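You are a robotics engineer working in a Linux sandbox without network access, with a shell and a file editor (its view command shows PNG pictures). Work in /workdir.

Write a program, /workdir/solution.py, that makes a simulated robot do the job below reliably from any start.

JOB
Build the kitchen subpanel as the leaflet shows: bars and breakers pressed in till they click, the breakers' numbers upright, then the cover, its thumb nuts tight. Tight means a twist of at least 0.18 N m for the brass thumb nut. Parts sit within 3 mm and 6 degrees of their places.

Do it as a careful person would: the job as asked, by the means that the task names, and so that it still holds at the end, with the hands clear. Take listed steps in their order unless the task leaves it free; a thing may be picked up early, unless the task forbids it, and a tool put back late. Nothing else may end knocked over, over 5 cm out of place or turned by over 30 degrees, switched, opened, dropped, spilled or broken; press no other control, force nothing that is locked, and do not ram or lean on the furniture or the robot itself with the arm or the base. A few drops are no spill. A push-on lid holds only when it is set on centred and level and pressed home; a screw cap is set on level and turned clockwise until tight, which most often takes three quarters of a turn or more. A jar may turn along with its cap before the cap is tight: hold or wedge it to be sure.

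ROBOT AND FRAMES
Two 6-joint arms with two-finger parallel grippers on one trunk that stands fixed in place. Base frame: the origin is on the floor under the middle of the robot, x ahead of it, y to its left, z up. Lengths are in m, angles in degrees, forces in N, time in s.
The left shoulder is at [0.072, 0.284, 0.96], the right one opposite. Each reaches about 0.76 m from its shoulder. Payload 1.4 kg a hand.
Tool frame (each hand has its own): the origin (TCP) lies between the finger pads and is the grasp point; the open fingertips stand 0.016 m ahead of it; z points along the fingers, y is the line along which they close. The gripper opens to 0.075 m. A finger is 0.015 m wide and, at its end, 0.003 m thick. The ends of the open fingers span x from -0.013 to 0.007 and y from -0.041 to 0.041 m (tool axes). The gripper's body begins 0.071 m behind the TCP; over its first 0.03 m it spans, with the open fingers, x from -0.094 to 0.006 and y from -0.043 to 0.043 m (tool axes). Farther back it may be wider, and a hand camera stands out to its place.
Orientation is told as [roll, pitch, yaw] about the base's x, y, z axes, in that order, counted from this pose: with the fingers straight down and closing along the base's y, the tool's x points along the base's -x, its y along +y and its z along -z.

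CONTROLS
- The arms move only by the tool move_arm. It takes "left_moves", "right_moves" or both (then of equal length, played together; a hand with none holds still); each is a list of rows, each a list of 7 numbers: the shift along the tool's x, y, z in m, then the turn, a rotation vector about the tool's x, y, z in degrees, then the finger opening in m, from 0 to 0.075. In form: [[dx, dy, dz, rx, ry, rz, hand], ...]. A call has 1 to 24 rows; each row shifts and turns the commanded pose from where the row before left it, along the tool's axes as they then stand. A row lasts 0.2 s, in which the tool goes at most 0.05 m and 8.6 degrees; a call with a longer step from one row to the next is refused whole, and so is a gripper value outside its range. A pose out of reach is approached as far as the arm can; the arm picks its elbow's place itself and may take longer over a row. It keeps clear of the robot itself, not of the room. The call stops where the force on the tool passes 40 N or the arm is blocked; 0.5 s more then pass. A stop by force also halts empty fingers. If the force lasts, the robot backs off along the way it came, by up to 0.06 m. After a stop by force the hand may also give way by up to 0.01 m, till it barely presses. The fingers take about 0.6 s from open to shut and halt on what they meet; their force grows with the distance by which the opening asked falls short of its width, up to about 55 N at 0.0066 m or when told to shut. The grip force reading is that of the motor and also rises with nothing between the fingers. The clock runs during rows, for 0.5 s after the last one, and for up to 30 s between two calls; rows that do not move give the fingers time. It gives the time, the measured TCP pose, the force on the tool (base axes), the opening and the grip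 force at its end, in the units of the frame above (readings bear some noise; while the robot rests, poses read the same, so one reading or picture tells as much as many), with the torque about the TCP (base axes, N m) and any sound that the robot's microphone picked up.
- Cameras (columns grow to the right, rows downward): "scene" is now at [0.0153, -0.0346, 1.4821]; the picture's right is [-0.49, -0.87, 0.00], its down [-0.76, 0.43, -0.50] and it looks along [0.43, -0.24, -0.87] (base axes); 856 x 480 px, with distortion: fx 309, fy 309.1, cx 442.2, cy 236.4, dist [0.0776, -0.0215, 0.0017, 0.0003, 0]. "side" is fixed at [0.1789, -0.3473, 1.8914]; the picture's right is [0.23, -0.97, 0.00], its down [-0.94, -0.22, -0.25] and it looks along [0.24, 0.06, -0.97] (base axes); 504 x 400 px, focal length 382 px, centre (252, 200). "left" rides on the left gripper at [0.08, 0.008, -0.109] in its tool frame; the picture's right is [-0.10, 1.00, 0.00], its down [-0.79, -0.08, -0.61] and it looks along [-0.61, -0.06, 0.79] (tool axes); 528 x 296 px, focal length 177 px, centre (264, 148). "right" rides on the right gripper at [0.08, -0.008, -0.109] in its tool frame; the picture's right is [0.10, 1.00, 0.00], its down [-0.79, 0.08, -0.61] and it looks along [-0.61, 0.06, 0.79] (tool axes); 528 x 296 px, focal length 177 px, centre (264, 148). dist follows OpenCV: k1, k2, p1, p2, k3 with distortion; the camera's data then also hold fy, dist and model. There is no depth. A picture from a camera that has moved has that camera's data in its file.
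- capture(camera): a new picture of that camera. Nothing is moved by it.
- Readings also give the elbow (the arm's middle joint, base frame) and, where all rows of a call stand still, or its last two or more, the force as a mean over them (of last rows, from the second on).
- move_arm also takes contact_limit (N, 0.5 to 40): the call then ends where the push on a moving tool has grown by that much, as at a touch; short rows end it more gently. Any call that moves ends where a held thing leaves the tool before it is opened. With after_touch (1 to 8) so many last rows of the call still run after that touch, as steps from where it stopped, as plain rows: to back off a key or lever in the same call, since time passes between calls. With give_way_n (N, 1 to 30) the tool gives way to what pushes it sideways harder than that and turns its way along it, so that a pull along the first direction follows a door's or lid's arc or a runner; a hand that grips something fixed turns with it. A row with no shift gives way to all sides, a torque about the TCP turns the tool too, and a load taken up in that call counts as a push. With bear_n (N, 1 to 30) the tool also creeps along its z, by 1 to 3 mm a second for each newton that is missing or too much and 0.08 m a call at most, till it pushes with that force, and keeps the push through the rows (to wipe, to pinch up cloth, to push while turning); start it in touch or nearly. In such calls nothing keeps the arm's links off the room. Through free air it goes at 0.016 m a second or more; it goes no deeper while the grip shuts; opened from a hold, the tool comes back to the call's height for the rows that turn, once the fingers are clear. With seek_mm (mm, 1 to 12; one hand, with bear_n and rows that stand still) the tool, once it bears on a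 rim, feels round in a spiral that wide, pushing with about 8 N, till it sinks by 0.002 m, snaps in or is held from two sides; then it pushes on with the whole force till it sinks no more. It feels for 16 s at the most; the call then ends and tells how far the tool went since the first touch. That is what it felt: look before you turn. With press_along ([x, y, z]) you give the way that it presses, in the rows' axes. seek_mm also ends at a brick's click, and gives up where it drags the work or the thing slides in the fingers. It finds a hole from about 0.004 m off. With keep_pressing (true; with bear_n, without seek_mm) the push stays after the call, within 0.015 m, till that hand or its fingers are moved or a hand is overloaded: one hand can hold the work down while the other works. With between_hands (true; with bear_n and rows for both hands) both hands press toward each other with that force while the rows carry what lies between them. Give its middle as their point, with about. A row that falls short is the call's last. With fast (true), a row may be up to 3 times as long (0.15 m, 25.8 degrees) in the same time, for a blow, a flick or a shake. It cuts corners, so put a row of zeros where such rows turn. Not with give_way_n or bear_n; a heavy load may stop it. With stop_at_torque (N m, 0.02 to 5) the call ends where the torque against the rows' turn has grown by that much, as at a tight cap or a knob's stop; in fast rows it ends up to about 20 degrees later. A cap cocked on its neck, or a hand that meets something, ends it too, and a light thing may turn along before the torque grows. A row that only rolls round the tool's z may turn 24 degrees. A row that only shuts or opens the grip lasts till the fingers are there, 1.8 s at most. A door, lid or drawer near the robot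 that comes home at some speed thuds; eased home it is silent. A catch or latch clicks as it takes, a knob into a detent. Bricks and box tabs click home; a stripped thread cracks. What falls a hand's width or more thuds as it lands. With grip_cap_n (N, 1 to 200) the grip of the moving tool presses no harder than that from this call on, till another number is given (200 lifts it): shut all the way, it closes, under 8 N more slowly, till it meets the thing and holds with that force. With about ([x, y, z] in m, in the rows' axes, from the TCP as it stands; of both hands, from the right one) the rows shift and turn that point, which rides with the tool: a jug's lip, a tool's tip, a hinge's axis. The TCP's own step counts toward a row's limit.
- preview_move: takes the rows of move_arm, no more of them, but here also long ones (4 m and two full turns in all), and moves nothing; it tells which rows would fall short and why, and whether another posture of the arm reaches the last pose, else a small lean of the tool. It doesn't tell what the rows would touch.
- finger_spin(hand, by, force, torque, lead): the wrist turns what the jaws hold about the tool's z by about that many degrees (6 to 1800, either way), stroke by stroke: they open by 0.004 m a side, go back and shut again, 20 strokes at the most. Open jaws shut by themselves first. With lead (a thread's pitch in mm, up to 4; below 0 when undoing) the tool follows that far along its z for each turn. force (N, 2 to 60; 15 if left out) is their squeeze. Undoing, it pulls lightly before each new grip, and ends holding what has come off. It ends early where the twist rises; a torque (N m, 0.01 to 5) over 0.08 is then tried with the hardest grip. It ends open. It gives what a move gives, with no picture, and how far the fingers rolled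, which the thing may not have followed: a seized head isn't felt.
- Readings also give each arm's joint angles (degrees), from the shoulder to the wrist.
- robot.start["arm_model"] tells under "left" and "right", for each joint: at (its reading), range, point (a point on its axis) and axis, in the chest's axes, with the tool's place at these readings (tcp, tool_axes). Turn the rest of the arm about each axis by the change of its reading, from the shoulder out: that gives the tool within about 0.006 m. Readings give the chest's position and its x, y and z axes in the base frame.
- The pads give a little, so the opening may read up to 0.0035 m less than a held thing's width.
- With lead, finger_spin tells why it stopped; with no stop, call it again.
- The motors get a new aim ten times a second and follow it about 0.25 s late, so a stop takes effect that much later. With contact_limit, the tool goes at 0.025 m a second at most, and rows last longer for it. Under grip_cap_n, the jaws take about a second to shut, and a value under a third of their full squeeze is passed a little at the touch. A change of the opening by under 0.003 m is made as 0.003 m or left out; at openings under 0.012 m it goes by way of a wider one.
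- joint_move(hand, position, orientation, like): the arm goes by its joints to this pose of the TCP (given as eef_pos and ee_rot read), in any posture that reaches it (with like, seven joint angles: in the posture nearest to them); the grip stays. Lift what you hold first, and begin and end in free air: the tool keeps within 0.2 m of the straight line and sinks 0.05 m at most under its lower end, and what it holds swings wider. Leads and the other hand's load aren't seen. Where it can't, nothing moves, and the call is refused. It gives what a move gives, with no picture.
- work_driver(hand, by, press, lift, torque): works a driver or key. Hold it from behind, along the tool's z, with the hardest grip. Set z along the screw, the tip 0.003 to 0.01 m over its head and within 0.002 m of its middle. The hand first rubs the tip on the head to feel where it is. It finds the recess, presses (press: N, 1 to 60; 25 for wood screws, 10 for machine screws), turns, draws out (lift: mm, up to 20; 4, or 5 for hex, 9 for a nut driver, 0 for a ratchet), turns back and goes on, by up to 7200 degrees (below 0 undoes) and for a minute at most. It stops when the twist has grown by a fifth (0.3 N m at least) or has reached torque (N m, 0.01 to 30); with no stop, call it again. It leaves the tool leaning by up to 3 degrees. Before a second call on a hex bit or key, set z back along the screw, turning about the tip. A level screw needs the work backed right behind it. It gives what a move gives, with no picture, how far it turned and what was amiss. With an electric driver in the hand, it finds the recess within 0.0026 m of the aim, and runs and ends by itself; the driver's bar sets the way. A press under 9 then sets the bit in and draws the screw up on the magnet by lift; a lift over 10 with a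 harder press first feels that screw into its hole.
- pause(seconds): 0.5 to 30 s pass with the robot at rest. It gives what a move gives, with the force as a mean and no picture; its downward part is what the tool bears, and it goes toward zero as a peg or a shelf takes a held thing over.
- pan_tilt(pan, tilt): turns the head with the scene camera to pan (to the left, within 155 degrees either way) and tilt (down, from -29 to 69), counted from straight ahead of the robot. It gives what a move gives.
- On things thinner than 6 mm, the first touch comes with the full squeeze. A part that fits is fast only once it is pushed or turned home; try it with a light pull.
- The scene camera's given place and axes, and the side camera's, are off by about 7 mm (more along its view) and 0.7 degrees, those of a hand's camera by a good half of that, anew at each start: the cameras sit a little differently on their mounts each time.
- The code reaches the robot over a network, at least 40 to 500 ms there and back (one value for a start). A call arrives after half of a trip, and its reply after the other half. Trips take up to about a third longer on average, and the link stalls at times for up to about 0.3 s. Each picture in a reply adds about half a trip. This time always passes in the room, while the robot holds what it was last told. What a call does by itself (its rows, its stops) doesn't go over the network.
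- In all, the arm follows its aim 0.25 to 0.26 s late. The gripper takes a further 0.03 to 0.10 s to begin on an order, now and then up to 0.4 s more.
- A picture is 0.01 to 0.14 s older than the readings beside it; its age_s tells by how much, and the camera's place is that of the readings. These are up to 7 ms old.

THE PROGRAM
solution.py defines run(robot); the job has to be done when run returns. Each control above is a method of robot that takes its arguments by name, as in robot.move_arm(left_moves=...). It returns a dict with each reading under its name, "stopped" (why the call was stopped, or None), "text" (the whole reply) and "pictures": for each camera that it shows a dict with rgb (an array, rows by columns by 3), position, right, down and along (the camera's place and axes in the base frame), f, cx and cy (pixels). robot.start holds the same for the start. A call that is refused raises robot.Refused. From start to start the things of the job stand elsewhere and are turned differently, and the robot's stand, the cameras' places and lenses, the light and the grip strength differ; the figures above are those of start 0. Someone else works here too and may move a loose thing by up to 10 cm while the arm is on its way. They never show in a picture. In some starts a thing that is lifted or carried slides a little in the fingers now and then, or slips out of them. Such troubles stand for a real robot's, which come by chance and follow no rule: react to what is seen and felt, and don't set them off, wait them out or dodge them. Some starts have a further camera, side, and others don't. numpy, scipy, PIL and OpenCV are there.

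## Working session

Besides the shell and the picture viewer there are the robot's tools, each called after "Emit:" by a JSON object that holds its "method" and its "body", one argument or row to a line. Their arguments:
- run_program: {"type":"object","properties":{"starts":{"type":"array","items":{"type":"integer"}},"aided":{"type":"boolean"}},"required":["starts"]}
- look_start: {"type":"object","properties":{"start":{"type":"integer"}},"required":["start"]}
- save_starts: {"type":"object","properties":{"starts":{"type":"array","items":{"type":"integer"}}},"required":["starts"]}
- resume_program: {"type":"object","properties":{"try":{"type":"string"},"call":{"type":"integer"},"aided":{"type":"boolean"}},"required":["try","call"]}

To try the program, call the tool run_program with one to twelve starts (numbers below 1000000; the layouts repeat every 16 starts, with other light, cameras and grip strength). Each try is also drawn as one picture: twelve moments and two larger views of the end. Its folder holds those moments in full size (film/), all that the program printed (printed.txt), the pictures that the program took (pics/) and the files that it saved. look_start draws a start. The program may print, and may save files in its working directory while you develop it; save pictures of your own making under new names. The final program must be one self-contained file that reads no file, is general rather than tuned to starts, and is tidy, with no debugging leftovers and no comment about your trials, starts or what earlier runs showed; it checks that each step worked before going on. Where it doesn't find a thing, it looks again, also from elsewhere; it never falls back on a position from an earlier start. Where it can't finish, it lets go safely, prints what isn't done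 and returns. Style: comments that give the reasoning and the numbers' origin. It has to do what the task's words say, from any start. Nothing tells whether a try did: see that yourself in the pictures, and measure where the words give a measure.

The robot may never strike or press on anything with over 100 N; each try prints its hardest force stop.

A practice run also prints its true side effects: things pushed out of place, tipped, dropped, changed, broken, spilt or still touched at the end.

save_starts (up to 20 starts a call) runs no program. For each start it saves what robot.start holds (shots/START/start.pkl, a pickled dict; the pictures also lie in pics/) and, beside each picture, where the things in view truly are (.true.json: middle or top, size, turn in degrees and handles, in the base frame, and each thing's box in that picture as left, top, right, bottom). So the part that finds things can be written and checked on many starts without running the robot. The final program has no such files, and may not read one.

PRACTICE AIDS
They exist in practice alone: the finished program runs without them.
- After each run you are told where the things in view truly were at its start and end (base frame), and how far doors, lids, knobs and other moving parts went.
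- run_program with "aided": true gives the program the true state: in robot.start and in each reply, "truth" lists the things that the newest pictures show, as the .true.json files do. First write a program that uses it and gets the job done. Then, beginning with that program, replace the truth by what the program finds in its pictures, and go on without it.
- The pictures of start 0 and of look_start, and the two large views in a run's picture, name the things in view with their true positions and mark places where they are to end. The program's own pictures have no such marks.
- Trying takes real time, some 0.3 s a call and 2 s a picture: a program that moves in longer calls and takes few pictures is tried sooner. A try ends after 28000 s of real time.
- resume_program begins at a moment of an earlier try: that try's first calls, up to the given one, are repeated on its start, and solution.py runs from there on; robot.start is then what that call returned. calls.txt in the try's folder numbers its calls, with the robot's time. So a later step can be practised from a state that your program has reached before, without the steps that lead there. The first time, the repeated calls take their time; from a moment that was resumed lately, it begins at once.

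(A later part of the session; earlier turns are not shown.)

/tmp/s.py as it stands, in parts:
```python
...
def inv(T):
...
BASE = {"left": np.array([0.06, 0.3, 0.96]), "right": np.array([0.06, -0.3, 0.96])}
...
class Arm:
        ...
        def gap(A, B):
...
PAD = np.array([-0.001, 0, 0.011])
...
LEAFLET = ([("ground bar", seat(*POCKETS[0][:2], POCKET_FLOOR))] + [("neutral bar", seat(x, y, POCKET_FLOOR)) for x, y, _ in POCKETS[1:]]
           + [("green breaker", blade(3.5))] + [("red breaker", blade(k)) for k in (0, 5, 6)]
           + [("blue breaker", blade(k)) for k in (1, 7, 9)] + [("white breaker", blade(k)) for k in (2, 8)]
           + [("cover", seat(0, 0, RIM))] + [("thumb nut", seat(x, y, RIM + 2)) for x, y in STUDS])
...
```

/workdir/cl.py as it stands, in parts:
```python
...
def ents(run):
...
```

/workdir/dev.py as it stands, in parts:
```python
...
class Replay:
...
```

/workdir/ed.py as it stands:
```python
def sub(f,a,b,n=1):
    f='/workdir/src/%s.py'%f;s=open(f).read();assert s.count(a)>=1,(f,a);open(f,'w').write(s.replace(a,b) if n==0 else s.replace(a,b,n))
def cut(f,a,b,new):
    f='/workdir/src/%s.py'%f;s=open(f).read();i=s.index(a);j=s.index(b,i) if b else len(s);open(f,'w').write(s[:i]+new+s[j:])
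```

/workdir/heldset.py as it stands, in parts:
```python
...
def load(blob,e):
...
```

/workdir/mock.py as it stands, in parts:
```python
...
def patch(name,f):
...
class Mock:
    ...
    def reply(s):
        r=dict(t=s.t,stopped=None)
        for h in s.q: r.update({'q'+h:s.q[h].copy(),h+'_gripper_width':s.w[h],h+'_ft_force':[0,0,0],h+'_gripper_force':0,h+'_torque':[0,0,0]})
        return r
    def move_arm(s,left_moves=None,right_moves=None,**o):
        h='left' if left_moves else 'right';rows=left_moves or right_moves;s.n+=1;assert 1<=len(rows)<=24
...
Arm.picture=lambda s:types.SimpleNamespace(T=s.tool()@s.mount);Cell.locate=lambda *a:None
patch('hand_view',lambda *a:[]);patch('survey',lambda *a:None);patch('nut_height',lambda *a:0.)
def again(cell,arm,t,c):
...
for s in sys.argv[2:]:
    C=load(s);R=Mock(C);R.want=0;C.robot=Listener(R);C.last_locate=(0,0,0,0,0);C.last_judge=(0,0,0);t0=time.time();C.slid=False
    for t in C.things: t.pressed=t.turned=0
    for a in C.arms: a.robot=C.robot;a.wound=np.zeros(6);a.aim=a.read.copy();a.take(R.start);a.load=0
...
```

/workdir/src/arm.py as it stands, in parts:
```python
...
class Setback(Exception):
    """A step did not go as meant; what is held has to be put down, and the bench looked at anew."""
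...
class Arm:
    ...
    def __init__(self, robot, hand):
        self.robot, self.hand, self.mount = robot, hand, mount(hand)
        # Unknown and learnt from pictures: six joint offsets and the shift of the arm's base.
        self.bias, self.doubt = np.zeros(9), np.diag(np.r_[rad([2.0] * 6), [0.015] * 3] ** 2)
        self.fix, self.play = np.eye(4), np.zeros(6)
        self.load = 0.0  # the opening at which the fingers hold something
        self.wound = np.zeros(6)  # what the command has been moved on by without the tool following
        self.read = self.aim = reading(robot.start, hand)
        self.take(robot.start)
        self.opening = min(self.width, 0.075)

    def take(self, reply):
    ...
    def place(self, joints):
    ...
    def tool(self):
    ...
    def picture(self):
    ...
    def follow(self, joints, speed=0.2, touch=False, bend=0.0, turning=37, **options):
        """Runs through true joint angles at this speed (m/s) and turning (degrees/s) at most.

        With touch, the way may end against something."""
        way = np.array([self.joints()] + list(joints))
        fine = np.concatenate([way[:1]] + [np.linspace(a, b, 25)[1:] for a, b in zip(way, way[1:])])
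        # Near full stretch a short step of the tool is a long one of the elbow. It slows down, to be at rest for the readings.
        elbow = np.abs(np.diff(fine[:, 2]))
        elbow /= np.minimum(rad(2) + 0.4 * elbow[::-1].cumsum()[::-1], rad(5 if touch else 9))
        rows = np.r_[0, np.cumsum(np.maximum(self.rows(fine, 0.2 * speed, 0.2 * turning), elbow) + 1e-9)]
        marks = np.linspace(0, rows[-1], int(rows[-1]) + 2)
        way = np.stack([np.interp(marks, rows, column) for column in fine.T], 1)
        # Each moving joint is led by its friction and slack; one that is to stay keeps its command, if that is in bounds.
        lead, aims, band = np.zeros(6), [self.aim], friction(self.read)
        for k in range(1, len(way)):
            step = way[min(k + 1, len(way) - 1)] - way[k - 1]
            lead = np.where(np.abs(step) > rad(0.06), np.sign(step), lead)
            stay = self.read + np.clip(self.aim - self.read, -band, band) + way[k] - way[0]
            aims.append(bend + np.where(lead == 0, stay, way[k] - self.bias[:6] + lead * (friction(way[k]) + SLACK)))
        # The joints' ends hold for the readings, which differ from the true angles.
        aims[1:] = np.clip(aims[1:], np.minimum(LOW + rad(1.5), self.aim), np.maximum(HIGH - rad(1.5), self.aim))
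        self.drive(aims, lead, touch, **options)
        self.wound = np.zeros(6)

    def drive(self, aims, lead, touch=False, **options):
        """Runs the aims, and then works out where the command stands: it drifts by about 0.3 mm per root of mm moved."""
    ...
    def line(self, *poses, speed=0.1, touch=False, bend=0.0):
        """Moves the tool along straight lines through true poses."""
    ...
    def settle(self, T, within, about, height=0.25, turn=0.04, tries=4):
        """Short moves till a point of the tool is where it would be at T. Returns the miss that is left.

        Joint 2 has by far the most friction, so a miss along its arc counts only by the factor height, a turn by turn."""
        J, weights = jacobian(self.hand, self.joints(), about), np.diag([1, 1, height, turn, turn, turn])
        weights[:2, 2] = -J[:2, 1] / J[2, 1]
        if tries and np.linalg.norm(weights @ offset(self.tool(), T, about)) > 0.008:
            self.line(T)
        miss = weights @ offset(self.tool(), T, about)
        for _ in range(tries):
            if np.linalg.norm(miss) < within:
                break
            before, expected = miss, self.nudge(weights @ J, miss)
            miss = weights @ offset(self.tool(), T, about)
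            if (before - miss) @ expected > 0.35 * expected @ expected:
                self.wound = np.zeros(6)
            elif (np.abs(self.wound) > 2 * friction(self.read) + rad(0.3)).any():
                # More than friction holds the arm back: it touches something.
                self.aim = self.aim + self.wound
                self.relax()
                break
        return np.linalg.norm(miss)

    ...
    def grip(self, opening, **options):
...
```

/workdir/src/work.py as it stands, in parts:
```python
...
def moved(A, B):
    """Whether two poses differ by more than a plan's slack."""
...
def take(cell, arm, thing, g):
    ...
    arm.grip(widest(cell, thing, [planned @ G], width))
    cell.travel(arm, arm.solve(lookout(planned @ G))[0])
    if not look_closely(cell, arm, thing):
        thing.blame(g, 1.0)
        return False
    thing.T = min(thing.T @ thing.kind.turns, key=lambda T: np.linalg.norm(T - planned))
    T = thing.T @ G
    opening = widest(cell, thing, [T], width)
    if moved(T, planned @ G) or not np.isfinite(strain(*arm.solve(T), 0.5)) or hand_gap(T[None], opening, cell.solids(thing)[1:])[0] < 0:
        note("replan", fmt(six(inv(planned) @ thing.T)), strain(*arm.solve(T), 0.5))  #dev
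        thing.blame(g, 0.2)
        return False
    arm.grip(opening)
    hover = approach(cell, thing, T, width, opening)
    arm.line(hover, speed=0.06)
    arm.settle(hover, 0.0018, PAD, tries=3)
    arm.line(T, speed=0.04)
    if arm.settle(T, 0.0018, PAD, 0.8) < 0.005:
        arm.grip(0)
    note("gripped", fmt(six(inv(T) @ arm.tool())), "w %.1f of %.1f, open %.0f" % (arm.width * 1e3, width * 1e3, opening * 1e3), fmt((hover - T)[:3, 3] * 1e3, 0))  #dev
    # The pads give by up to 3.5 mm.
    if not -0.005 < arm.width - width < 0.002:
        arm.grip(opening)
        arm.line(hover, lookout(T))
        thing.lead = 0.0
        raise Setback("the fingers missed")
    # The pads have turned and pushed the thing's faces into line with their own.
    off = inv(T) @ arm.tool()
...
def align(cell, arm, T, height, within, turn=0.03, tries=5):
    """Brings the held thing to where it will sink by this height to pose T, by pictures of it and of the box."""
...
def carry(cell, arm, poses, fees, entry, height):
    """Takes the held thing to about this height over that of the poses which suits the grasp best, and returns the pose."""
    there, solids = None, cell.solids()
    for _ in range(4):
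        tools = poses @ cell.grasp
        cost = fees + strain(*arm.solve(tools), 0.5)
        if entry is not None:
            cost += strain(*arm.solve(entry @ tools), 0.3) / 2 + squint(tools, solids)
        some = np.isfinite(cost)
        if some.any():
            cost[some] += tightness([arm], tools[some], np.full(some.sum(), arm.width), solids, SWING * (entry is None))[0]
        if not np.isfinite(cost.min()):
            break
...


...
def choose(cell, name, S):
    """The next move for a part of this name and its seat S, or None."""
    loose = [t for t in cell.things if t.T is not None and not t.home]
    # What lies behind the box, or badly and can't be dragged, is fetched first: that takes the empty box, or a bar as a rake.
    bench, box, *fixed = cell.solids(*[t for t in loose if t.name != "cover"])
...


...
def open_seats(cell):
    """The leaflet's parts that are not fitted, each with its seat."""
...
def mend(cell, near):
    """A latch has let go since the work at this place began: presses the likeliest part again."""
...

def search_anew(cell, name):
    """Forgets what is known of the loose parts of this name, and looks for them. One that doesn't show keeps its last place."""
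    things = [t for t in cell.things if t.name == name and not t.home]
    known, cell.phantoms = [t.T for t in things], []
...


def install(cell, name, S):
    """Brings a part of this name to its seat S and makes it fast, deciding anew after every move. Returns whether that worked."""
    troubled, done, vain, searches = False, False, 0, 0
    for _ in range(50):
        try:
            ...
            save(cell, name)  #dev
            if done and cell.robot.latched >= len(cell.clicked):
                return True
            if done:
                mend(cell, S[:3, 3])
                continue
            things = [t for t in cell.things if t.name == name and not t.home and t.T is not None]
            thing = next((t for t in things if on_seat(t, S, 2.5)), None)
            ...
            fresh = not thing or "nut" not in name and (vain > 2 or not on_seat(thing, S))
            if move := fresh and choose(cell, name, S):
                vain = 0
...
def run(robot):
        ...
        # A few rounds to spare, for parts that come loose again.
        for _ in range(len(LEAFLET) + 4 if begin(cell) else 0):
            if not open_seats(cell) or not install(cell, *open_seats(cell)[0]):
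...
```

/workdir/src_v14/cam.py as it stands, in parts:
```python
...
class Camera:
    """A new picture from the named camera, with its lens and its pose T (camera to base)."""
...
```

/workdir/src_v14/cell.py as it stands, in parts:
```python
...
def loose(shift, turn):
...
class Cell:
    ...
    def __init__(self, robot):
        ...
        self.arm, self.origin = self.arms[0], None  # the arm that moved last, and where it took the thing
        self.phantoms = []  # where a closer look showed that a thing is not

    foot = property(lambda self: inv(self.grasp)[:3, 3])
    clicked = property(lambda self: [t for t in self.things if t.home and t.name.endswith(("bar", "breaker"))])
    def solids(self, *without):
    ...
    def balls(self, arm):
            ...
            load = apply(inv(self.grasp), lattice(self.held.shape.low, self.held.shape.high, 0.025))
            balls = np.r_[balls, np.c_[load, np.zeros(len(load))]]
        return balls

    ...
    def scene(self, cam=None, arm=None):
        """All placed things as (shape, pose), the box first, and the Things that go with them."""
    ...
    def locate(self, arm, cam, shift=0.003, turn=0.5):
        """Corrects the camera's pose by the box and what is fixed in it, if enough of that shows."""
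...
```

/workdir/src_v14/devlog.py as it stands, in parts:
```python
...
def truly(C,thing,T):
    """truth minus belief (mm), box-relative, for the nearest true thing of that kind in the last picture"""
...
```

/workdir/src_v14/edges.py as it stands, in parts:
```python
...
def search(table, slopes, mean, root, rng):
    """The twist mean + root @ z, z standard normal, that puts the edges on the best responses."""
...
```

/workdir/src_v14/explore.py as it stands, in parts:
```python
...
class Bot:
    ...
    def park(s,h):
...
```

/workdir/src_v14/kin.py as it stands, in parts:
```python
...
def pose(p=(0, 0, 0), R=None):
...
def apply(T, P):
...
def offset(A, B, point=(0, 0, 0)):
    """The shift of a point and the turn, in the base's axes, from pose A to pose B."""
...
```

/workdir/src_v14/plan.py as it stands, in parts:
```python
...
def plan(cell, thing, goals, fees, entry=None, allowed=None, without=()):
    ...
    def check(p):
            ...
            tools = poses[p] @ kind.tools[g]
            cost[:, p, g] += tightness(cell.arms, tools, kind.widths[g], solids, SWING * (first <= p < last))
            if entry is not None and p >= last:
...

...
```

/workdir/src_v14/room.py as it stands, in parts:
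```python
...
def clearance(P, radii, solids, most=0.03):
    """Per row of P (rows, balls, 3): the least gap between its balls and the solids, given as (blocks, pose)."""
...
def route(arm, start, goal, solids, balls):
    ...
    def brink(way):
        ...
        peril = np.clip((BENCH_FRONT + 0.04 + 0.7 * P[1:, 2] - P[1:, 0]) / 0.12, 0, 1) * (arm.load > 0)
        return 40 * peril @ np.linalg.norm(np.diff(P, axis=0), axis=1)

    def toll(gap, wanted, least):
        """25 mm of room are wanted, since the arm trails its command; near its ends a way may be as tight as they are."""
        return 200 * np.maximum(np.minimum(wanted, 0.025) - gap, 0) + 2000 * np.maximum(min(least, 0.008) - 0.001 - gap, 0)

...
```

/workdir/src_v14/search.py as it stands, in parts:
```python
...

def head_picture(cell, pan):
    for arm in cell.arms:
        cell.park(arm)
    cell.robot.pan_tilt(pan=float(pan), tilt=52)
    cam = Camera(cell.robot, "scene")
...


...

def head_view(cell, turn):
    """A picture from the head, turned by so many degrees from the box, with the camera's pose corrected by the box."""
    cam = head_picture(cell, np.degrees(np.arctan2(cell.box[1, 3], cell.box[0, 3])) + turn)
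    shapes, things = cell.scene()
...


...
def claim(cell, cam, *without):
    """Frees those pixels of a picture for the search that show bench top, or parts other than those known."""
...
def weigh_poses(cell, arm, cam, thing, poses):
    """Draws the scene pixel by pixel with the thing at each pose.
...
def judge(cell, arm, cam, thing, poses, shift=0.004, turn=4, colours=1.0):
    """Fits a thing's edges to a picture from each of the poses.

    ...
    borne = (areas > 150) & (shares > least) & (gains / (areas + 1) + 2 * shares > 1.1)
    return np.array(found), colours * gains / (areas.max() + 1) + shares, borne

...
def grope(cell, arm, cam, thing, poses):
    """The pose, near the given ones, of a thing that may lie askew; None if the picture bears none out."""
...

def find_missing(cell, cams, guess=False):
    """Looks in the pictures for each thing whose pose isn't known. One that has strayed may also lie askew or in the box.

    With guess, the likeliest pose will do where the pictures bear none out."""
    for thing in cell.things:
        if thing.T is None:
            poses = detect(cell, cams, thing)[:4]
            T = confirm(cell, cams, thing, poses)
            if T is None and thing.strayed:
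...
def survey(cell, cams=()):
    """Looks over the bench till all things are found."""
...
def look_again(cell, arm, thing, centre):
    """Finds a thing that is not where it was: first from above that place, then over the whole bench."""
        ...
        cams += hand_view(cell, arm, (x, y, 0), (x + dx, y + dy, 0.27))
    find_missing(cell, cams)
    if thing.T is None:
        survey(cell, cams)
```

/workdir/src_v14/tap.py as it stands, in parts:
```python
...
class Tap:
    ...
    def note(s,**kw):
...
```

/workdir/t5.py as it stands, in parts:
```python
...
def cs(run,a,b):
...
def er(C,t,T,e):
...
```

```bash
cd /workdir; grep -n "def chain" -A16 src/kin.py; cat dev.py | grep -n "class Replay" -A10; cat > t21.py <<'E'
from heldset import *
from cl import ents
import search,types
rows=[]
for run in sorted(glob.glob('runs/047_*')):
    run=run[5:];cells=sorted(int(f.split('/')[-1][:-5]) for f in glob.glob('runs/%s/c/*.cell'%run))
    k=0
    for e in ents(run):
        if e['n']>45: break
        if e['call']=='capture' and e['cam']=='scene':
            k+=1
            if k<2: continue
            C=pickle.load(open('runs/%s/c/%d.cell'%(run,cells[0]),'rb'));C.robot=dev.Replay(e);t0=time.time()
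            cam=Camera(C.robot,'scene');shapes,things=C.scene();Fit(cam,shapes,[0],[],loose(0.005,0.5),BENCH);claim(C,cam);t1=time.time()
            rng=np.random.default_rng(0)
            for t in C.things:
                out=[]
                for d in (0,.02,.04,.08):
                    old=t.T;a=rng.uniform(0,6.3);T=pose((d*np.cos(a),d*np.sin(a),0))@old
                    g,ar=weigh_poses(C,None,cam,t,[T]);out+=[g[0]/(ar[0]+1),ar[0]]
                rows.append((t.name,*out))
            print(run,e['n'],'%.1f %.1f'%(t1-t0,time.time()-t1),end='; ')
print()
for nm in sorted({r[0] for r in rows}):
    A=np.array([r[1:] for r in rows if r[0]==nm]);print(nm,len(A),'area',np.percentile(A[:,1],[0,50]).round(),*['| %s'%np.percentile(A[A[:,2*k+1]>20,2*k],[0,10,50,90]).round(2) for k in range(4)])
E
python t21.py
```

```text
61:def chain(hand, a):
62-    """Frames of the six joints and of the tool."""
63-    a = np.asarray(a, float)
64-    T, out = np.eye(4), []
65-    for k, p in enumerate([BASE[hand], (SHOULDER, 0, 0), (0, 0, UPPER), (FORE[0], 0, FORE[1]), (0, 0, -WRIST), (0, 0, 0)]):
66-        T = T @ pose(p, rot(AXES[k], a[..., k]))
67-        out.append(T)
68-    return out + [T @ pose((-CRANK, 0, -HAND), DOWN)]
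69-
70-
71-def forward(hand, a):
72-    return chain(hand, a)[-1]
73-
74-
75-def jacobian(hand, a, point=(0, 0, 0)):
76-    """The shift of a point (tool frame) and the turn, in the base's axes, per radian of each joint."""
77-    frames = chain(hand, a)
49:class Replay:
50-    def __init__(s,e): s.e=e
51-    def capture(s,camera): return dict(pictures={camera:s.e['pic']})
52-def relook(run,cellno,n,T=None):
53-    """cell, arm and located camera for picture n of a run"""
54-    import work
55-    C=pickle.load(open(sorted(glob.glob(f'/workdir/runs/{run}*'))[0]+f'/c/{cellno}.cell','rb'))
56-    e=[e for e in (T or tape(run)) if e['call']=='capture' and e['n']==n][0];arm=C.arms[e['cam']=='right']
57-    arm.robot=Replay(e);arm.take(e['last']);arm.fix=np.eye(4);cam=arm.picture();C.locate(arm,cam,.005,1)
58-    return C,arm,cam
047_start128 27 1.0 0.5; 047_start129 24 0.8 0.5; 047_start130 24 0.9 0.7; 047_start131 29 1.2 0.6; 047_start133 24 0.9 0.4; 047_start134 24 1.0 0.4; 047_start135 28 0.9 0.5; 047_start136 29 1.4 0.6; 047_start140 24 1.2 0.6; 047_start142 29 1.2 0.6; 047_start143 24 1.2 0.6; 
blue breaker 33 area [330. 559.] | [0.56 0.69 1.15 1.31] | [-0.64 -0.19  0.17  0.35] | [-0.93 -0.74 -0.5  -0.32] | [-1.39 -1.37 -1.24 -0.99]
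cover 11 area [6141. 7977.] | [1.65 1.65 1.69 1.72] | [0.71 0.73 0.78 0.79] | [0.46 0.66 0.75 1.05] | [-0.07  0.26  0.37  0.5 ]
green breaker 11 area [519. 637.] | [0.79 0.83 1.02 1.12] | [-0.15  0.16  0.27  0.45] | [-1.02 -0.83 -0.59 -0.29] | [-1.38 -1.37 -1.21 -0.92]
ground bar 11 area [359. 440.] | [0.32 0.43 0.59 0.82] | [-1.27 -1.15 -0.75 -0.37] | [-1.4  -1.38 -1.32 -0.69] | [-1.49 -1.46 -1.35 -1.08]
neutral bar 22 area [131. 304.] | [0.7  0.89 1.11 1.28] | [-0.81 -0.52  0.19  0.53] | [-1.36 -1.34 -0.39  0.03] | [-1.4  -1.38 -1.27 -0.69]
red breaker 33 area [267. 527.] | [0.19 0.45 1.03 1.26] | [-0.37 -0.24  0.15  0.45] | [-1.31 -1.08 -0.68 -0.43] | [-1.39 -1.34 -1.24 -1.04]
thumb nut 44 area [ 22. 115.] | [0.05 1.06 1.48 1.62] | [-1.18 -0.82 -0.67 -0.33] | [-1.76 -1.38 -1.36 -1.23] | [-1.7  -1.44 -1.33 -1.08]
white breaker 22 area [317. 594.] | [0.74 1.01 1.25 1.35] | [-0.06  0.08  0.24  0.53] | [-0.71 -0.55 -0.46 -0.11] | [-1.39 -1.37 -1.3  -1.13]
```

```bash
cd /workdir; cat > t22.py <<'E'
from t5 import *
import re
G=[]
for f in glob.glob('runs/04[4-7]_*/notes.txt'):
    for l in open(f):
        m=re.search(r'seated \[.*?\] \[(.*?)\] \[(.*?)\] True .* T\[(.*)\]',l)
        if m:
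            g,s=np.array(m[1].split(),float),np.array(m[2].split(),float)
            if len(g)<=4 and len(g)>=3: G.append((g[(g+s).argmax()],s[(g+s).argmax()],np.linalg.norm(np.array(m[3].split(),float))))
G=np.array(G);print(len(G),np.sort(G[:,0])[:8],np.sort(G[:,1])[:8])
search.note=lambda *a,**k:None
for run,a,b in (('047_start136',381,387),):
  for n,tag,blob,e in cs(run,a,b):
    C,arm,cam=load(blob,e);t=C.things[tag[1]];C.locate(arm,cam);claim(C,cam,t);T=grope(C,arm,cam,t,[t.T]);print(n,T is not None)
    if T is not None: judge(C,arm,cam,t,[T]);print(C.last_judge)
print([t.name for t in C.things])
E
python t22.py; grep -h "grope .*bar.* True" runs/04[4-7]_*/notes.txt | cut -c1-110 | head -20
```

```text
190 [0.16 0.3  0.57 0.58 0.61 0.62 0.63 0.64] [0.32 0.34 0.34 0.41 0.42 0.43 0.48 0.58]
381 True
(array([0.3305]), array([1046.]), array([0.694]))
384 True
(array([0.5699]), array([585.]), array([0.8399]))
387 True
(array([0.6758]), array([538.]), array([0.9874]))
['cover', 'green breaker', 'red breaker', 'red breaker', 'red breaker', 'blue breaker', 'blue breaker', 'blue breaker', 'white breaker', 'white breaker', 'ground bar', 'neutral bar', 'neutral bar', 'thumb nut', 'thumb nut', 'thumb nut', 'thumb nut']
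381 t867 grope neutral bar 0.79 True [-64 62 28 -1 -41 -0] T[12.8 -12.1 76.5]
384 t879 grope neutral bar 0.95 True [-67 56 31 -12 -44 -5] T[110.2 -50.5 -13.4]
387 t892 grope neutral bar 0.91 True [-70 64 34 -11 -44 -5] T[112.8 -58.2 -16.5]
614 t1749 grope neutral bar 0.51 True [-96 -364 35 34 107 107] T[242.6 74.7 -28.0]
```

```bash
cd /workdir; cat > e57.py <<'E'
from ed import *
# review of the map
sub('search',"""def head_picture(cell, pan):
    for arm in cell.arms:
        cell.park(arm)
""","""def head_picture(cell, pan, park=True):
    for arm in cell.arms if park else ():
        cell.park(arm)
""")
sub('search','def head_view(cell, turn):','def head_view(cell, turn, park=True):')
sub('search',"cell.box[0, 3])) + turn)","cell.box[0, 3])) + turn, park)")
sub('search','''def find_missing(cell, cams, guess=False):''','''def vanished(cell, cams):
    """The loose things in whose place the pictures show mostly bench. One that is there gains 0.2 to 1.7 a pixel."""
    things = [t for t in cell.things if t.T is not None and not t.home and t is not cell.held and t.resting]
    for cam in cams:
        claim(cell, cam)
    sums = [sum((weigh_poses(cell, None, cam, t, [t.T])[:, 0] for cam in cams), np.zeros(2)) for t in things]
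    note("review", len(cams), "%.2f" % min((g / a for g, a in sums if a > 60), default=9), [(t.name, fmt(t.middle[:2] * 1e3, 0), "%.2f" % (g / a), truly(cell, t, t.T)) for t, (g, a) in zip(things, sums) if a > 60 and g < -0.2 * a])  #dev
    return [t for t, (gain, area) in zip(things, sums) if area > 60 and gain < -0.2 * area]


def find_missing(cell, cams, guess=False):''')
sub('search','''    With guess, the likeliest pose will do where the pictures bear none out."""
''','''    With guess, the likeliest pose will do where the pictures bear none out."""
    # One that has been moved unseen would be taken for the one that is sought.
    for thing in vanished(cell, cams):
        thing.T, thing.strayed = None, True
''')
sub('search','''    find_missing(cell, cams)
    if thing.T is None:
        survey(cell, cams)
''','''    unknown = [t for t in cell.things if t.T is None and t is not thing]
    find_missing(cell, cams)
    if any(t.T is None and t not in unknown for t in cell.things):
        survey(cell, cams)


def glance(cell):
    """Checks from the head that the loose things are still in their places, and finds those that have been moved."""
    for thing in vanished(cell, [head_view(cell, -18, False)]):
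        if thing.T is not None:
            look_again(cell, min(cell.arms, key=lambda arm: np.linalg.norm(thing.middle - BASE[arm.hand])), thing, thing.middle)
''')
sub('search',"""    return np.array(found), colours * gains / (areas.max() + 1) + shares, borne""","""    # Colours that fit with next to no edges are those of some other thing.
    return np.array(found), colours * gains / (areas.max() + 1) + shares - (shares < 0.2), borne""")
# gentle retreat when a finger lands on something
sub('arm',"""        self.drive(aims, lead, touch, **options)
        self.wound = np.zeros(6)

    def drive""","""        self.wound = np.zeros(6)
        self.drive(aims, lead, touch, **options)

    def drive""")
sub('arm',"""        miss = weights @ offset(self.tool(), T, about)
        for _ in range(tries):""","""        miss, self.wound = weights @ offset(self.tool(), T, about), np.zeros(6)
        for _ in range(tries):""")
sub('work',"""    arm.settle(hover, 0.0018, PAD, tries=3)
    arm.line(T, speed=0.04)
    if arm.settle(T, 0.0018, PAD, 0.8) < 0.005:
        arm.grip(0)
""","""    for _ in range(2):
        arm.settle(hover, 0.0018 if opening > width + 0.007 else 0.001, PAD, tries=3)
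        arm.line(T, speed=0.04)
        if np.linalg.norm(offset(T, arm.tool(), PAD)[:3]) < 0.01:
            if arm.settle(T, 0.0018, PAD, 0.8) < 0.005:
                arm.grip(0)
            break
        # A finger has landed on something. The command has gone on, and is taken back before anything is dragged.
        note("LANDED", fmt(six(inv(T) @ arm.tool())))  #dev
        arm.aim = arm.aim + arm.wound
        arm.line(hover, speed=0.06)
""")
# daring
sub('cell',"""        self.phantoms = []  # where a closer look showed that a thing is not
""","""        self.phantoms = []  # where a closer look showed that a thing is not
        self.daring = 0.0  # by how much a grasp may be tighter than usual, when no other is left
""")
sub('plan',"SWING * (first <= p < last))","-cell.daring if p < first else SWING * (p < last))")
sub('work',"cell.solids(thing)[1:])[0] < 0:","cell.solids(thing)[1:])[0] < -cell.daring:")
sub('work',"""    troubled, done, vain, searches = False, False, 0, 0
""","""    troubled, done, vain, searches, cell.daring, seats = False, False, 0, 0, 0.0, len(open_seats(cell))
""")
sub('work',"""                search_anew(cell, name)
""","""                search_anew(cell, name)
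                cell.daring = 0.001 * searches
""")
sub('work',"""            if done and cell.robot.latched >= len(cell.clicked):
                return True
            if done:
                mend(cell, S[:3, 3])
                continue
""","""            # A part that has clicked is not yet counted among those that hold.
            if cell.robot.latched < len(cell.clicked) and (done or name == "cover"):
                mend(cell, S[:3, 3] if done else cell.popped)
                continue
            if done or len(open_seats(cell)) > seats:
                return True
""")
sub('work',"""            if move := fresh and choose(cell, name, S):""","""            if move := fresh and choose(cell, name, S):""")
sub('work','''    """The next move for a part of this name and its seat S, or None."""
''','''    """The next move for a part of this name and its seat S, or None."""
    glance(cell)
''')
# route
sub('room',"return 40 * peril @","return 12 * peril @")
sub('room',"""        return 200 * np.maximum(np.minimum(wanted, 0.025) - gap, 0) + 2000 * np.maximum(min(least, 0.008) - 0.001 - gap, 0)""",
"""        short = np.maximum(np.minimum(wanted, 0.025) - gap, 0)
        return 200 * short + 1000 * np.maximum(short - 0.01, 0) + 2000 * np.maximum(min(least, 0.008) - 0.001 - gap, 0)""")
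E
python e57.py; python nn.py 047_start131 1700 2060 | grep -v "watch\|examine" | cut -c1-170 | head -40
```

```text
1708 down [3.8 4.4 10.9 1.6 -0.8 0.1] [4.1 3.9 10.9 1.8 -0.4 0.2] [4.5 4.1 11.2 1.9 -0.4 0.2]
1709 spiral 0.002 [5.5 3.2 6.9 1.5 -0.7 0.2]
1710 spiral 0.004 [5.7 3.2 6.9 1.2 -0.7 0.1]
1712 SETBACK cover the cover doesn't find its studs
1714 carry to 0 0.0
1723 down [-0.8 -1.6 2.2 -0.2 -0.6 -0.3] [-0.9 -1.4 1.2 -0.2 -0.6 -0.3] [-0.8 -1.8 1.7 -0.3 -0.7 -0.2]
1725 next cover 2.9 0.0
1725 plan cover U[365 -517]-rx5/5-U
1732 gripped [0.6 0.2 -0.0 0.1 0.0 -0.1] w 11.8 of 11.0, open 31 [0 0 24]
1733 carry to 0 0.2
1753 down [4.6 4.9 10.3 2.6 -1.4 -0.1] [4.4 5.3 10.4 2.7 -1.3 -0.1] [4.6 4.5 11.3 2.9 -1.2 -0.2]
1754 spiral 0.002 [5.0 3.0 5.5 1.8 -0.3 -0.3]
1755 spiral 0.004 [5.2 1.6 5.4 1.1 -0.2 -0.3]
1781 down [3.0 2.0 10.1 2.7 -0.9 -0.3] [3.1 1.8 10.2 2.6 -0.9 -0.4] [3.3 1.8 11.0 2.6 -1.0 -0.4]
1782 spiral 0.002 [3.2 1.4 6.0 0.7 -0.6 -0.2]
1783 spiral 0.004 [1.6 -1.4 -2.6 -0.6 0.3 -0.0]
1814 down [4.3 5.3 10.9 1.5 -0.7 -0.0] [4.5 5.5 11.2 1.4 -0.3 -0.0] [5.7 4.5 12.3 1.0 -0.6 -0.0]
1815 spiral 0.002 [5.9 3.9 7.4 0.5 -1.2 0.0]
1816 spiral 0.004 [5.1 3.5 6.9 0.1 -0.5 0.2]
1840 down [5.1 -0.6 10.5 -12.3 -1.7 0.5] [5.3 -0.4 10.4 -12.4 -1.3 0.6] [5.8 -0.4 11.1 -12.6 -1.2 0.6]
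1841 spiral 0.002 [3.4 1.8 6.4 -1.6 -1.2 1.1]
1842 spiral 0.004 [3.0 2.4 5.9 -0.9 -0.6 1.1]
1844 SETBACK cover the cover doesn't find its studs
1846 carry to 0 0.0
1856 down [0.4 -2.3 1.8 -0.3 -0.1 -0.5] [-1.1 -3.0 -0.1 -0.6 0.4 -0.5] [-1.2 -3.2 0.1 -0.7 0.4 -0.5]
1858 next cover 4.1 0.0
1858 plan cover U[364 -521]-rx25/25-U
1865 gripped [0.0 1.4 -1.2 0.2 -0.2 -0.2] w 11.8 of 11.0, open 31 [0 0 24]
1866 carry to 0 0.0
1893 down [2.8 5.0 10.4 1.2 -1.6 -0.4] [2.9 5.1 10.5 1.3 -1.6 -0.4] [3.0 5.4 11.4 1.3 -1.6 -0.3]
1894 spiral 0.002 [3.8 6.2 5.9 1.1 -0.8 0.4]
1895 spiral 0.004 [4.1 5.3 5.6 0.7 -0.3 0.2]
1921 down [2.5 1.5 9.2 1.8 -0.7 -0.3] [3.5 0.8 9.3 1.8 -0.5 -0.1] [4.1 0.2 10.3 1.9 -0.8 -0.2]
1922 spiral 0.002 [4.9 -0.1 5.0 1.4 -0.5 0.1]
1923 spiral 0.004 [6.7 0.8 5.4 1.2 -0.6 0.2]
1950 down [3.1 3.5 8.9 0.1 -1.1 -0.2] [3.3 3.9 9.2 0.2 -1.0 -0.1] [3.6 4.1 9.5 0.2 -1.0 -0.1]
1951 spiral 0.002 [3.6 4.0 5.2 0.2 -1.0 -0.0]
1952 spiral 0.004 [4.6 4.0 4.7 -0.1 -0.8 0.4]
1978 down [6.4 6.6 8.2 1.2 -0.5 0.5] [8.5 7.4 8.9 1.2 -0.4 0.7] [8.8 7.5 9.9 1.2 -0.2 0.7]
1979 spiral 0.002 [6.9 6.0 5.0 1.2 -0.9 0.1]
```

```bash
cd /workdir; cat > e58.py <<'E'
from ed import *
sub('work',"""            # A part that has clicked is not yet counted among those that hold.
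            if cell.robot.latched < len(cell.clicked) and (done or name == "cover"):
                mend(cell, S[:3, 3] if done else cell.popped)
                continue
""","""            # The cover would hide a part that has come loose.
            if cell.robot.latched < len(cell.clicked) and (done or name == "cover"):
                mend(cell, S[:3, 3])
                continue
""")
sub('work',"""    for _ in range(4):
        align(cell, arm, top, 0.01, 0.0012, 0.12, 4)
""","""    for _ in range(4):
        if cell.robot.latched < len(cell.clicked):
            raise Setback("a part under the cover has come loose")
        align(cell, arm, top, 0.01, 0.0012, 0.12, 4)
""")
sub('work',"len(LEAFLET) + 4 if","len(LEAFLET) + 8 if")
E
python e58.py; python - <<'E'
s=open('mock.py').read()
s=s.replace("""    return r
patch('route',route_)""","""    else:
        marks=[start]+list(r);way=np.concatenate([np.linspace(p,q,int(np.abs(q-p).max()/.02)+2) for p,q in zip(marks,marks[1:])]);P=apply(arm.place(way),balls[:,:3]);gap=clearance(P,balls[:,3],solids)
        gone=np.r_[0,np.cumsum(np.linalg.norm(np.diff(P,axis=0),axis=2).max(1))];want=np.minimum(np.minimum(gap[0]+.2*gone,gap[-1]+.2*(gone[-1]-gone)),.025);k=(want-gap).argmax()
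        if want[k]-gap[k]>.011: print('   TIGHT',R.n,arm.hand,C.held and C.held.name,'gap %.0f want %.0f at %.0f of %.0f'%(gap[k]*1e3,want[k]*1e3,gone[k]*1e3,gone[-1]*1e3),flush=True)
    return r
patch('route',route_)""")
s=s.replace("patch('hand_view',lambda *a:[]);","patch('hand_view',lambda *a:[]);patch('glance',lambda *a:None);")
s=s.replace("C.slid=False\n","C.slid=False;C.daring=0.\n")
open('mock.py','w').write(s)
E
(python mock.py 0:17 3 0 7 > /tmp/m1.txt 2>&1 &) ; python mock.py 0:17 8 11 14 > /tmp/m2.txt 2>&1; sleep 20; cat /tmp/m1.txt /tmp/m2.txt | grep -v "rake\|drag" | cut -c1-150
```

```text
3 calls 1412 t 2482 cpu 130
0 calls 1268 t 2185 cpu 122
7 calls 1571 t 2905 cpu 127
   TIGHT 353 left red breaker gap 13 want 25 at 287 of 945
8 calls 1702 t 2976 cpu 148
11 calls 1704 t 3261 cpu 159
14 calls 1464 t 2517 cpu 123
```

```bash
cd /workdir; cat > t23.py <<'E'
from t5 import *
def cams_of(C,run,a,b):
    out=[]
    for e in ents(run):
        if e['n']>b: break
        if e['n']>=a and e['call']=='capture':
            if e['cam']=='scene':
                cam=Camera(dev.Replay(e),'scene');shapes,things=C.scene();Fit(cam,shapes,[k for k,t in enumerate(things) if t is None or t.home],[],loose(0.005,0.5),BENCH)
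            else:
                arm=C.arms[e['cam']=='right'];arm.robot=dev.Replay(e);arm.take(e['last']);arm.fix=np.eye(4);cam=arm.picture();C.locate(arm,cam)
            out.append(cam);last=e
    return out,last
if __name__=='__main__':
  for run,cn,a,b,pick in (('047_start128',246,250,255,lambda t:t.name=='neutral bar' and t.middle[1]<-.15),('047_start136',387,388,406,lambda t:t.name=='neutral bar')):
    C=pickle.load(open('runs/%s/c/%d.cell'%(run,cn),'rb'));cams,e=cams_of(C,run,a,b);old=[t.T for t in C.things]
    for t in C.things:
        if pick(t) and not t.home: t.T=None;t.strayed=True
    t0=time.time();print(len(cams),find_missing(C,cams),'%.0f s'%(time.time()-t0))
    for t,T in zip(C.things,old):
        if t.T is not T: print('  ',t.name,t.T is not None and er(C,t,t.T,e))
E
python t23.py 2>&1 | cut -c1-250
```

```text
review 3 -0.84 [('red breaker', '[324 -263]', '-0.84', '')]
find red breaker True 4 [-198 -6 12 -52 92 -92]
find neutral bar True 4 [-127 -6 0 -0 -0 -175]
3 True 5 s
   red breaker err [-1 -0 -0] tilt 90/90 at [381 -224 742]
   neutral bar err [-0 -0 0] tilt 0/0 at [423 -206 742]
review 7 -1.17 [('green breaker', '[437 -362]', '-1.17', '')]
find green breaker True 4 [-67 -342 25 -82 -44 44]
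find neutral bar True 4 [151 -266 7 72 68 -72]
find neutral bar True 4 [52 8 37 1 -122 -2]
7 True 15 s
   green breaker err [-1 -0 0] tilt 90/90 at [503 -374 755]
   neutral bar err [3 -2 0] tilt 90/90 at [754 -330 737]
   neutral bar err [-7 -1 -5] tilt 122/54 at [635 -42 756]
```

```bash
cd /workdir; cat > e59.py <<'E'
from ed import *
sub('room',"return 12 * peril @","return 20 * peril @")
sub('cell',"""            balls = np.r_[balls, np.c_[load, np.zeros(len(load))]]""","""            # The way it hangs in the fingers is uncertain by two degrees or so.
            balls = np.r_[balls, np.c_[load, 0.04 * np.linalg.norm(load - PAD, axis=1)]]""")
E
python e59.py; for s in 129 130 133 134 140 142 143; do echo "== $s"; grep -h "SETBACK\|NOT FAST\|NO MOVE\|MEND\|CRASH\|find .*False\|hidden" runs/047_start$s/notes.txt | sed 's/ t[0-9]* / /; s/stopped in row [0-9]* //; s/(the readings.*//' | cut -c1-95; done
```

```text
== 129
620 NOT FAST red breaker
635 NOT FAST red breaker
1249 SETBACK cover left hand out of reach, approached as far as the arm can
1251 SETBACK cover left hand out of reach, approached as far as the arm can
== 130
556 SETBACK red breaker the fingers missed
910 SETBACK white breaker the grasp doesn't suit the place
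980 SETBACK white breaker (right hand): the held thing left the tool; the commanded pose is now
== 133
578 SETBACK red breaker the grasp doesn't suit the stroke
== 134
1526 hidden
== 140
815 SETBACK white breaker the grasp doesn't suit the place
838 SETBACK white breaker the grasp doesn't suit the place
== 142
110 NOT FAST ground bar
125 NOT FAST ground bar
139 NOT FAST ground bar
155 NOT FAST ground bar
173 NOT FAST ground bar
190 NOT FAST ground bar
488 SETBACK red breaker (right hand): the held thing left the tool; the commanded pose is now t
1739 SETBACK thumb nut no nut between the fingers
1741 NO MOVE thumb nut 0
== 143
298 NOT FAST green breaker
943 NOT FAST white breaker
```

```bash
cd /workdir; python nn.py 047_start142 70 215 | cut -c1-150 | grep -v "next\|carry" | head -60; python nn.py 047_start142 1700 1775 | cut -c1-150 | grep -v "stroke\|watch"
```

```text
71 gripped [-1.0 0.5 0.6 -0.1 -0.1 0.2] w 13.9 of 14.0, open 34 [0 0 40]
74 watch [8.1 6.0 14.9 -1.5 -1.4 -1.1] held 0.62 [1.5 0.3 1.4 0.1 -4.1 0.1]  1280 0.63 T[-2.3 0.6 4.4]
80 watch [0.1 -0.8 -1.3 -0.3 -0.3 -0.0] held 0.73 [1.2 0.3 1.2 -0.2 -4.2 -0.0]  1194 0.60 T[-3.2 0.7 4.6]
88 worked [1.7 -4.6 1.4 -1.1]
89 watch [3.0 -0.6 -1.0 1.1 -0.4 0.9] held 0.49 [0.6 0.0 0.5 -0.1 -1.9 -0.3]  1114 0.62 T[-2.4 0.9 5.2]
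92 stood up [1.6 -1.0 3.6 -0.5 -0.2 -0.3] [-14.4 -4.7 13.0] spare 30
93 fingertip cost 8.1 [-2 5 24] -30
96 seated [1.1 0.4 1.5 0.2 -2.6 -0.2] [1.57 1.29 1.38] [0.67 0.53 0.53] True left lean 40 T[-0.6 -0.4 -0.5]
103 landed [0.5 -0.3 -1.3 0.5 -1.2 -1.2]
108 press 17.3 [1 -5 -24] [-0.7 -8.0] [17 25 13 15 26] stopped in row 24 (left hand): blocked (hand)
110 NOT FAST ground bar
110 fingertip cost 8.3 [-2 0 24] -20
113 seated [1.5 -0.1 1.3 0.1 -2.6 0.1] [1.53 1.31 1.32] [0.68 0.56 0.56] True left lean 42 T[-1.0 0.1 -0.3]
118 landed [-2.5 1.0 -2.2 0.4 0.1 -1.1]
123 press 18.0 [4 -1 -23] [2.3 -6.1] [18 25 13 16 26] stopped in row 24 (left hand): blocked (hand)
125 NOT FAST ground bar
125 fingertip cost 8.3 [-2 0 24] -20
128 seated [0.7 0.2 1.4 0.2 -1.4 0.1] [1.59 1.36 1.38] [0.69 0.60 0.57] True left lean 42 T[-0.5 -0.1 -0.4]
132 landed [-3.2 2.9 -2.0 0.6 -0.2 -0.9]
137 press 20.8 [5 -3 -23] [2.5 -5.8] [21 26 14 18 27] stopped in row 24 (left hand): blocked (hand)
139 NOT FAST ground bar
139 fingertip cost 8.3 [-2 0 24] -20
142 seated [1.0 0.3 1.4 0.1 -1.3 -0.0] [1.61 1.38 1.39] [0.71 0.61 0.57] True left lean 42 T[-0.7 -0.3 -0.4]
148 landed [-0.6 1.2 -2.1 -1.7 -0.3 2.3]
153 press 15.5 [2 -1 -23] [1.8 -4.9] [16 24 12 14 26] stopped in row 24 (left hand): blocked (hand)
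155 NOT FAST ground bar
155 fingertip cost 8.3 [-2 0 24] -20
158 seated [1.3 0.3 1.3 0.1 -2.4 -0.0] [1.62 1.38 1.39] [0.74 0.62 0.59] True left lean 42 T[-0.8 -0.3 -0.3]
166 landed [2.8 -1.6 -0.9 -0.9 0.4 0.9]
171 press 12.7 [-1 1 -24] [0.9 -0.6] [13 17 10 11 23] stopped in row 24 (left hand): blocked (hand)
173 NOT FAST ground bar
173 fingertip cost 8.3 [-2 0 24] -20
176 seated [0.6 0.2 1.5 0.2 -1.8 0.1] [1.59 1.37 1.37] [0.71 0.60 0.59] True left lean 42 T[-0.2 -0.2 -0.4]
183 landed [2.3 -1.4 -2.1 0.8 -1.0 -1.1]
188 press 12.9 [-0 1 -23] [1.6 -1.2] [13 18 10 12 24] stopped in row 24 (left hand): blocked (hand)
190 NOT FAST ground bar
190 fingertip cost 8.3 [-2 0 24] -20
193 seated [1.1 0.1 1.3 0.1 -1.5 0.2] [1.57 1.35 1.36] [0.73 0.61 0.58] True left lean 42 T[-0.8 -0.1 -0.3]
200 landed [0.7 1.9 -3.4 -0.0 -0.9 1.4]
205 press 14.6 [1 -2 -22] [3.0 -4.9] [15 22 11 13 26] stopped in row 24 (left hand): blocked (hand)
207 plan neutral bar U[465 65]-lx10/11-U
214 gripped [-0.4 -0.7 1.2 0.2 0.1 -0.1] w 12.9 of 14.0, open 20 [0 0 20]
1708 gripped [0.8 -1.6 1.3 0.2 0.9 -0.0] w 24.8 of 26.0, open 46 [0 0 20]
1709 carry to 6 0.0
1718 down [-1.4 3.9 6.4 2.1 0.4 0.9] [-1.9 5.1 6.5 2.6 0.5 1.1] [-3.2 4.8 7.3 2.6 0.9 1.1]
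1718 felt (0, 5) -1.1 inf elev 86
1729 down [-0.3 0.2 -0.4 -0.3 0.6 -0.6] [-0.2 -0.0 -0.6 -0.3 0.6 -0.6] [-0.1 0.1 -0.3 -0.2 0.5 -0.6]
1729 felt (0, 0) -8.7 -8.3 elev 86
1736 nut height [-0.1 0.0 5.4] 0.53 1699 0.80 T[164.0 -0.0 -0.5]
1739 SETBACK thumb nut no nut between the fingers
1741 NO MOVE thumb nut 0
1759 find thumb nut True 5 [-87 -129 71 -8 24 -103]
1759 next thumb nut 1.7 0.0
1759 plan thumb nut U[510 -88]-ry29/50-U
1762 grope thumb nut 1.29 True [-85 -133 61 -6 10 -44] T[165.9 0.8 3.0]
1762 replan [7.0 -1.4 -8.1 -4.9 -14.2 -0.7] 0.06637700665657839
1765 nut height [-0.1 0.0 6.2] 0.69 1979 0.73 T[164.0 -0.0 -0.5]
```

```bash
cd /workdir; python nn.py 047_start140 785 865 | cut -c1-170 | head -40;  python nn.py 047_start129 1225 1275 | cut -c1-150 | head -24
```

```text
785 gripped [0.2 -0.2 0.3 -0.5 0.8 -0.4] w 39.5 of 40.0, open 60 [-11 15 15]
786 carry to 0 0.1
789 watch [7.6 0.1 22.4 1.4 -1.7 -0.4] held 0.64 [-0.1 0.1 -0.2 -0.3 0.5 0.1]  2574 0.73 T[0.4 -0.1 -0.9]
795 down [2.1 0.6 1.0 -0.5 -0.0 0.3] [2.0 0.6 0.6 -0.6 0.1 0.4] [2.8 1.8 2.8 -0.4 -0.1 0.2]
811 gripped [0.2 1.3 -0.3 0.4 0.7 -0.3] w 23.9 of 24.6, open 45 [0 0 16]
812 carry to 0 1.9
815 watch [14.1 -9.4 60.7 -2.4 -6.6 -0.3] held 0.73 [0.2 -0.1 0.6 0.2 2.2 -0.4]  2288 0.80 T[-2.2 0.4 1.1]
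815 SETBACK white the grasp doesn't suit the place
817 carry to 0 0.0
819 watch [7.4 1.1 28.9 0.3 -1.5 -0.0] held 0.71 [0.1 0.0 0.4 0.4 2.0 -0.3]  156 0.70 T[2.0 0.6 1.6]
823 down [-0.3 -1.5 -0.3 0.1 -0.1 -0.1] [-0.3 -1.5 -0.6 0.2 -0.1 0.0] [-0.1 -1.7 -0.3 0.2 -0.1 -0.0]
825 next white 4.8 0.0
825 plan white U[364 -38]-ly20/20-U
834 gripped [-0.5 0.7 1.7 -0.3 -0.2 -0.3] w 23.9 of 24.6, open 45 [0 0 16]
835 carry to 0 2.0
838 watch [14.4 -13.2 57.2 -3.2 -8.7 -0.4] held 0.77 [-2.4 -0.2 -0.0 -0.3 4.0 -0.0]  2244 0.81 T[-2.3 -0.3 0.8]
838 SETBACK white the grasp doesn't suit the place
840 carry to 0 0.0
842 watch [5.1 1.5 32.4 0.4 -1.5 0.0] held 0.65 [-1.8 -0.2 -0.3 -0.4 3.2 0.1]  141 0.69 T[3.7 1.9 0.1]
846 down [-0.7 -1.5 0.1 -0.0 0.3 -0.3] [-0.9 -1.4 0.0 0.1 0.5 -0.3] [-1.4 -0.7 0.8 0.2 0.6 -0.2]
848 next white 6.3 0.0
848 plan white U[358 -40]-ly20/20-U
856 gripped [-0.3 -1.4 2.0 0.2 0.3 0.6] w 24.1 of 24.6, open 45 [0 0 16]
857 carry to 0 2.3
860 watch [14.2 -12.4 57.9 -2.5 -6.7 -0.1] held 0.72 [-0.8 0.1 0.5 0.4 1.8 -0.3]  2229 0.79 T[-2.3 0.3 1.9]
1232 gripped [-0.1 0.4 0.4 0.1 -0.1 -0.1] w 11.9 of 11.0, open 31 [0 0 24]
1233 carry to 0 3.9
1235 watch [6.2 7.0 35.6 0.6 -2.2 0.7] held 0.89 [-0.6 0.1 0.2 -0.1 0.6 -0.1]  1000 0.60 T[0.1 0.2 -0.3]
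1241 watch [-0.4 -0.3 0.2 0.0 0.1 0.2] held 0.91 [-0.6 0.0 0.2 -0.1 0.6 -0.1]  716 0.67 T[0.2 -1.4 -0.9]
1246 down [-0.3 1.1 -0.7 0.5 0.2 0.3] [-1.9 2.9 -7.5 1.2 0.7 0.1] [-1.9 2.7 -7.5 1.1 0.7 0.1]
1248 watch [0.6 -0.6 1.1 0.2 -0.5 0.1] held 0.92 [-0.6 0.0 0.2 -0.3 0.5 0.0]  673 0.67 T[0.5 -0.3 -0.8]
1249 SETBACK cover left hand out of reach, approached as far as the arm can
1251 SETBACK cover left hand out of reach, approached as far as the arm can
1255 cover [1.1 -0.8 0.4 0.0 0.2 0.0] [0.66 0.94] [1.4] T[1.0 -1.0 0.2]
1258 cover [1.2 -0.9 0.5 0.0 0.2 -0.0] [0.65 0.94] [1.4 1.5] T[1.0 -1.0 0.2]
1258 next thumb nut 6.0 0.0
1258 plan thumb nut U[401 -103]-ly35/35-U
1266 gripped [-0.6 0.2 0.1 -0.0 -0.3 0.1] w 24.1 of 26.0, open 46 [0 0 20]
1267 carry to 23 4.5
1269 watch [5.1 -4.9 28.9 -1.9 -3.0 0.2] held 0.87 [-0.5 0.1 0.0 0.0 0.8 -0.0]  738 0.79 T[-257.7 -153.3 -98.0]
1275 watch [-2.4 -1.8 -2.2 0.4 0.9 -0.5] held 0.87 [-0.3 -0.0 -0.1 -0.0 0.7 0.0]  904 0.79 T[-254.2 -160.3 -83.3]
```

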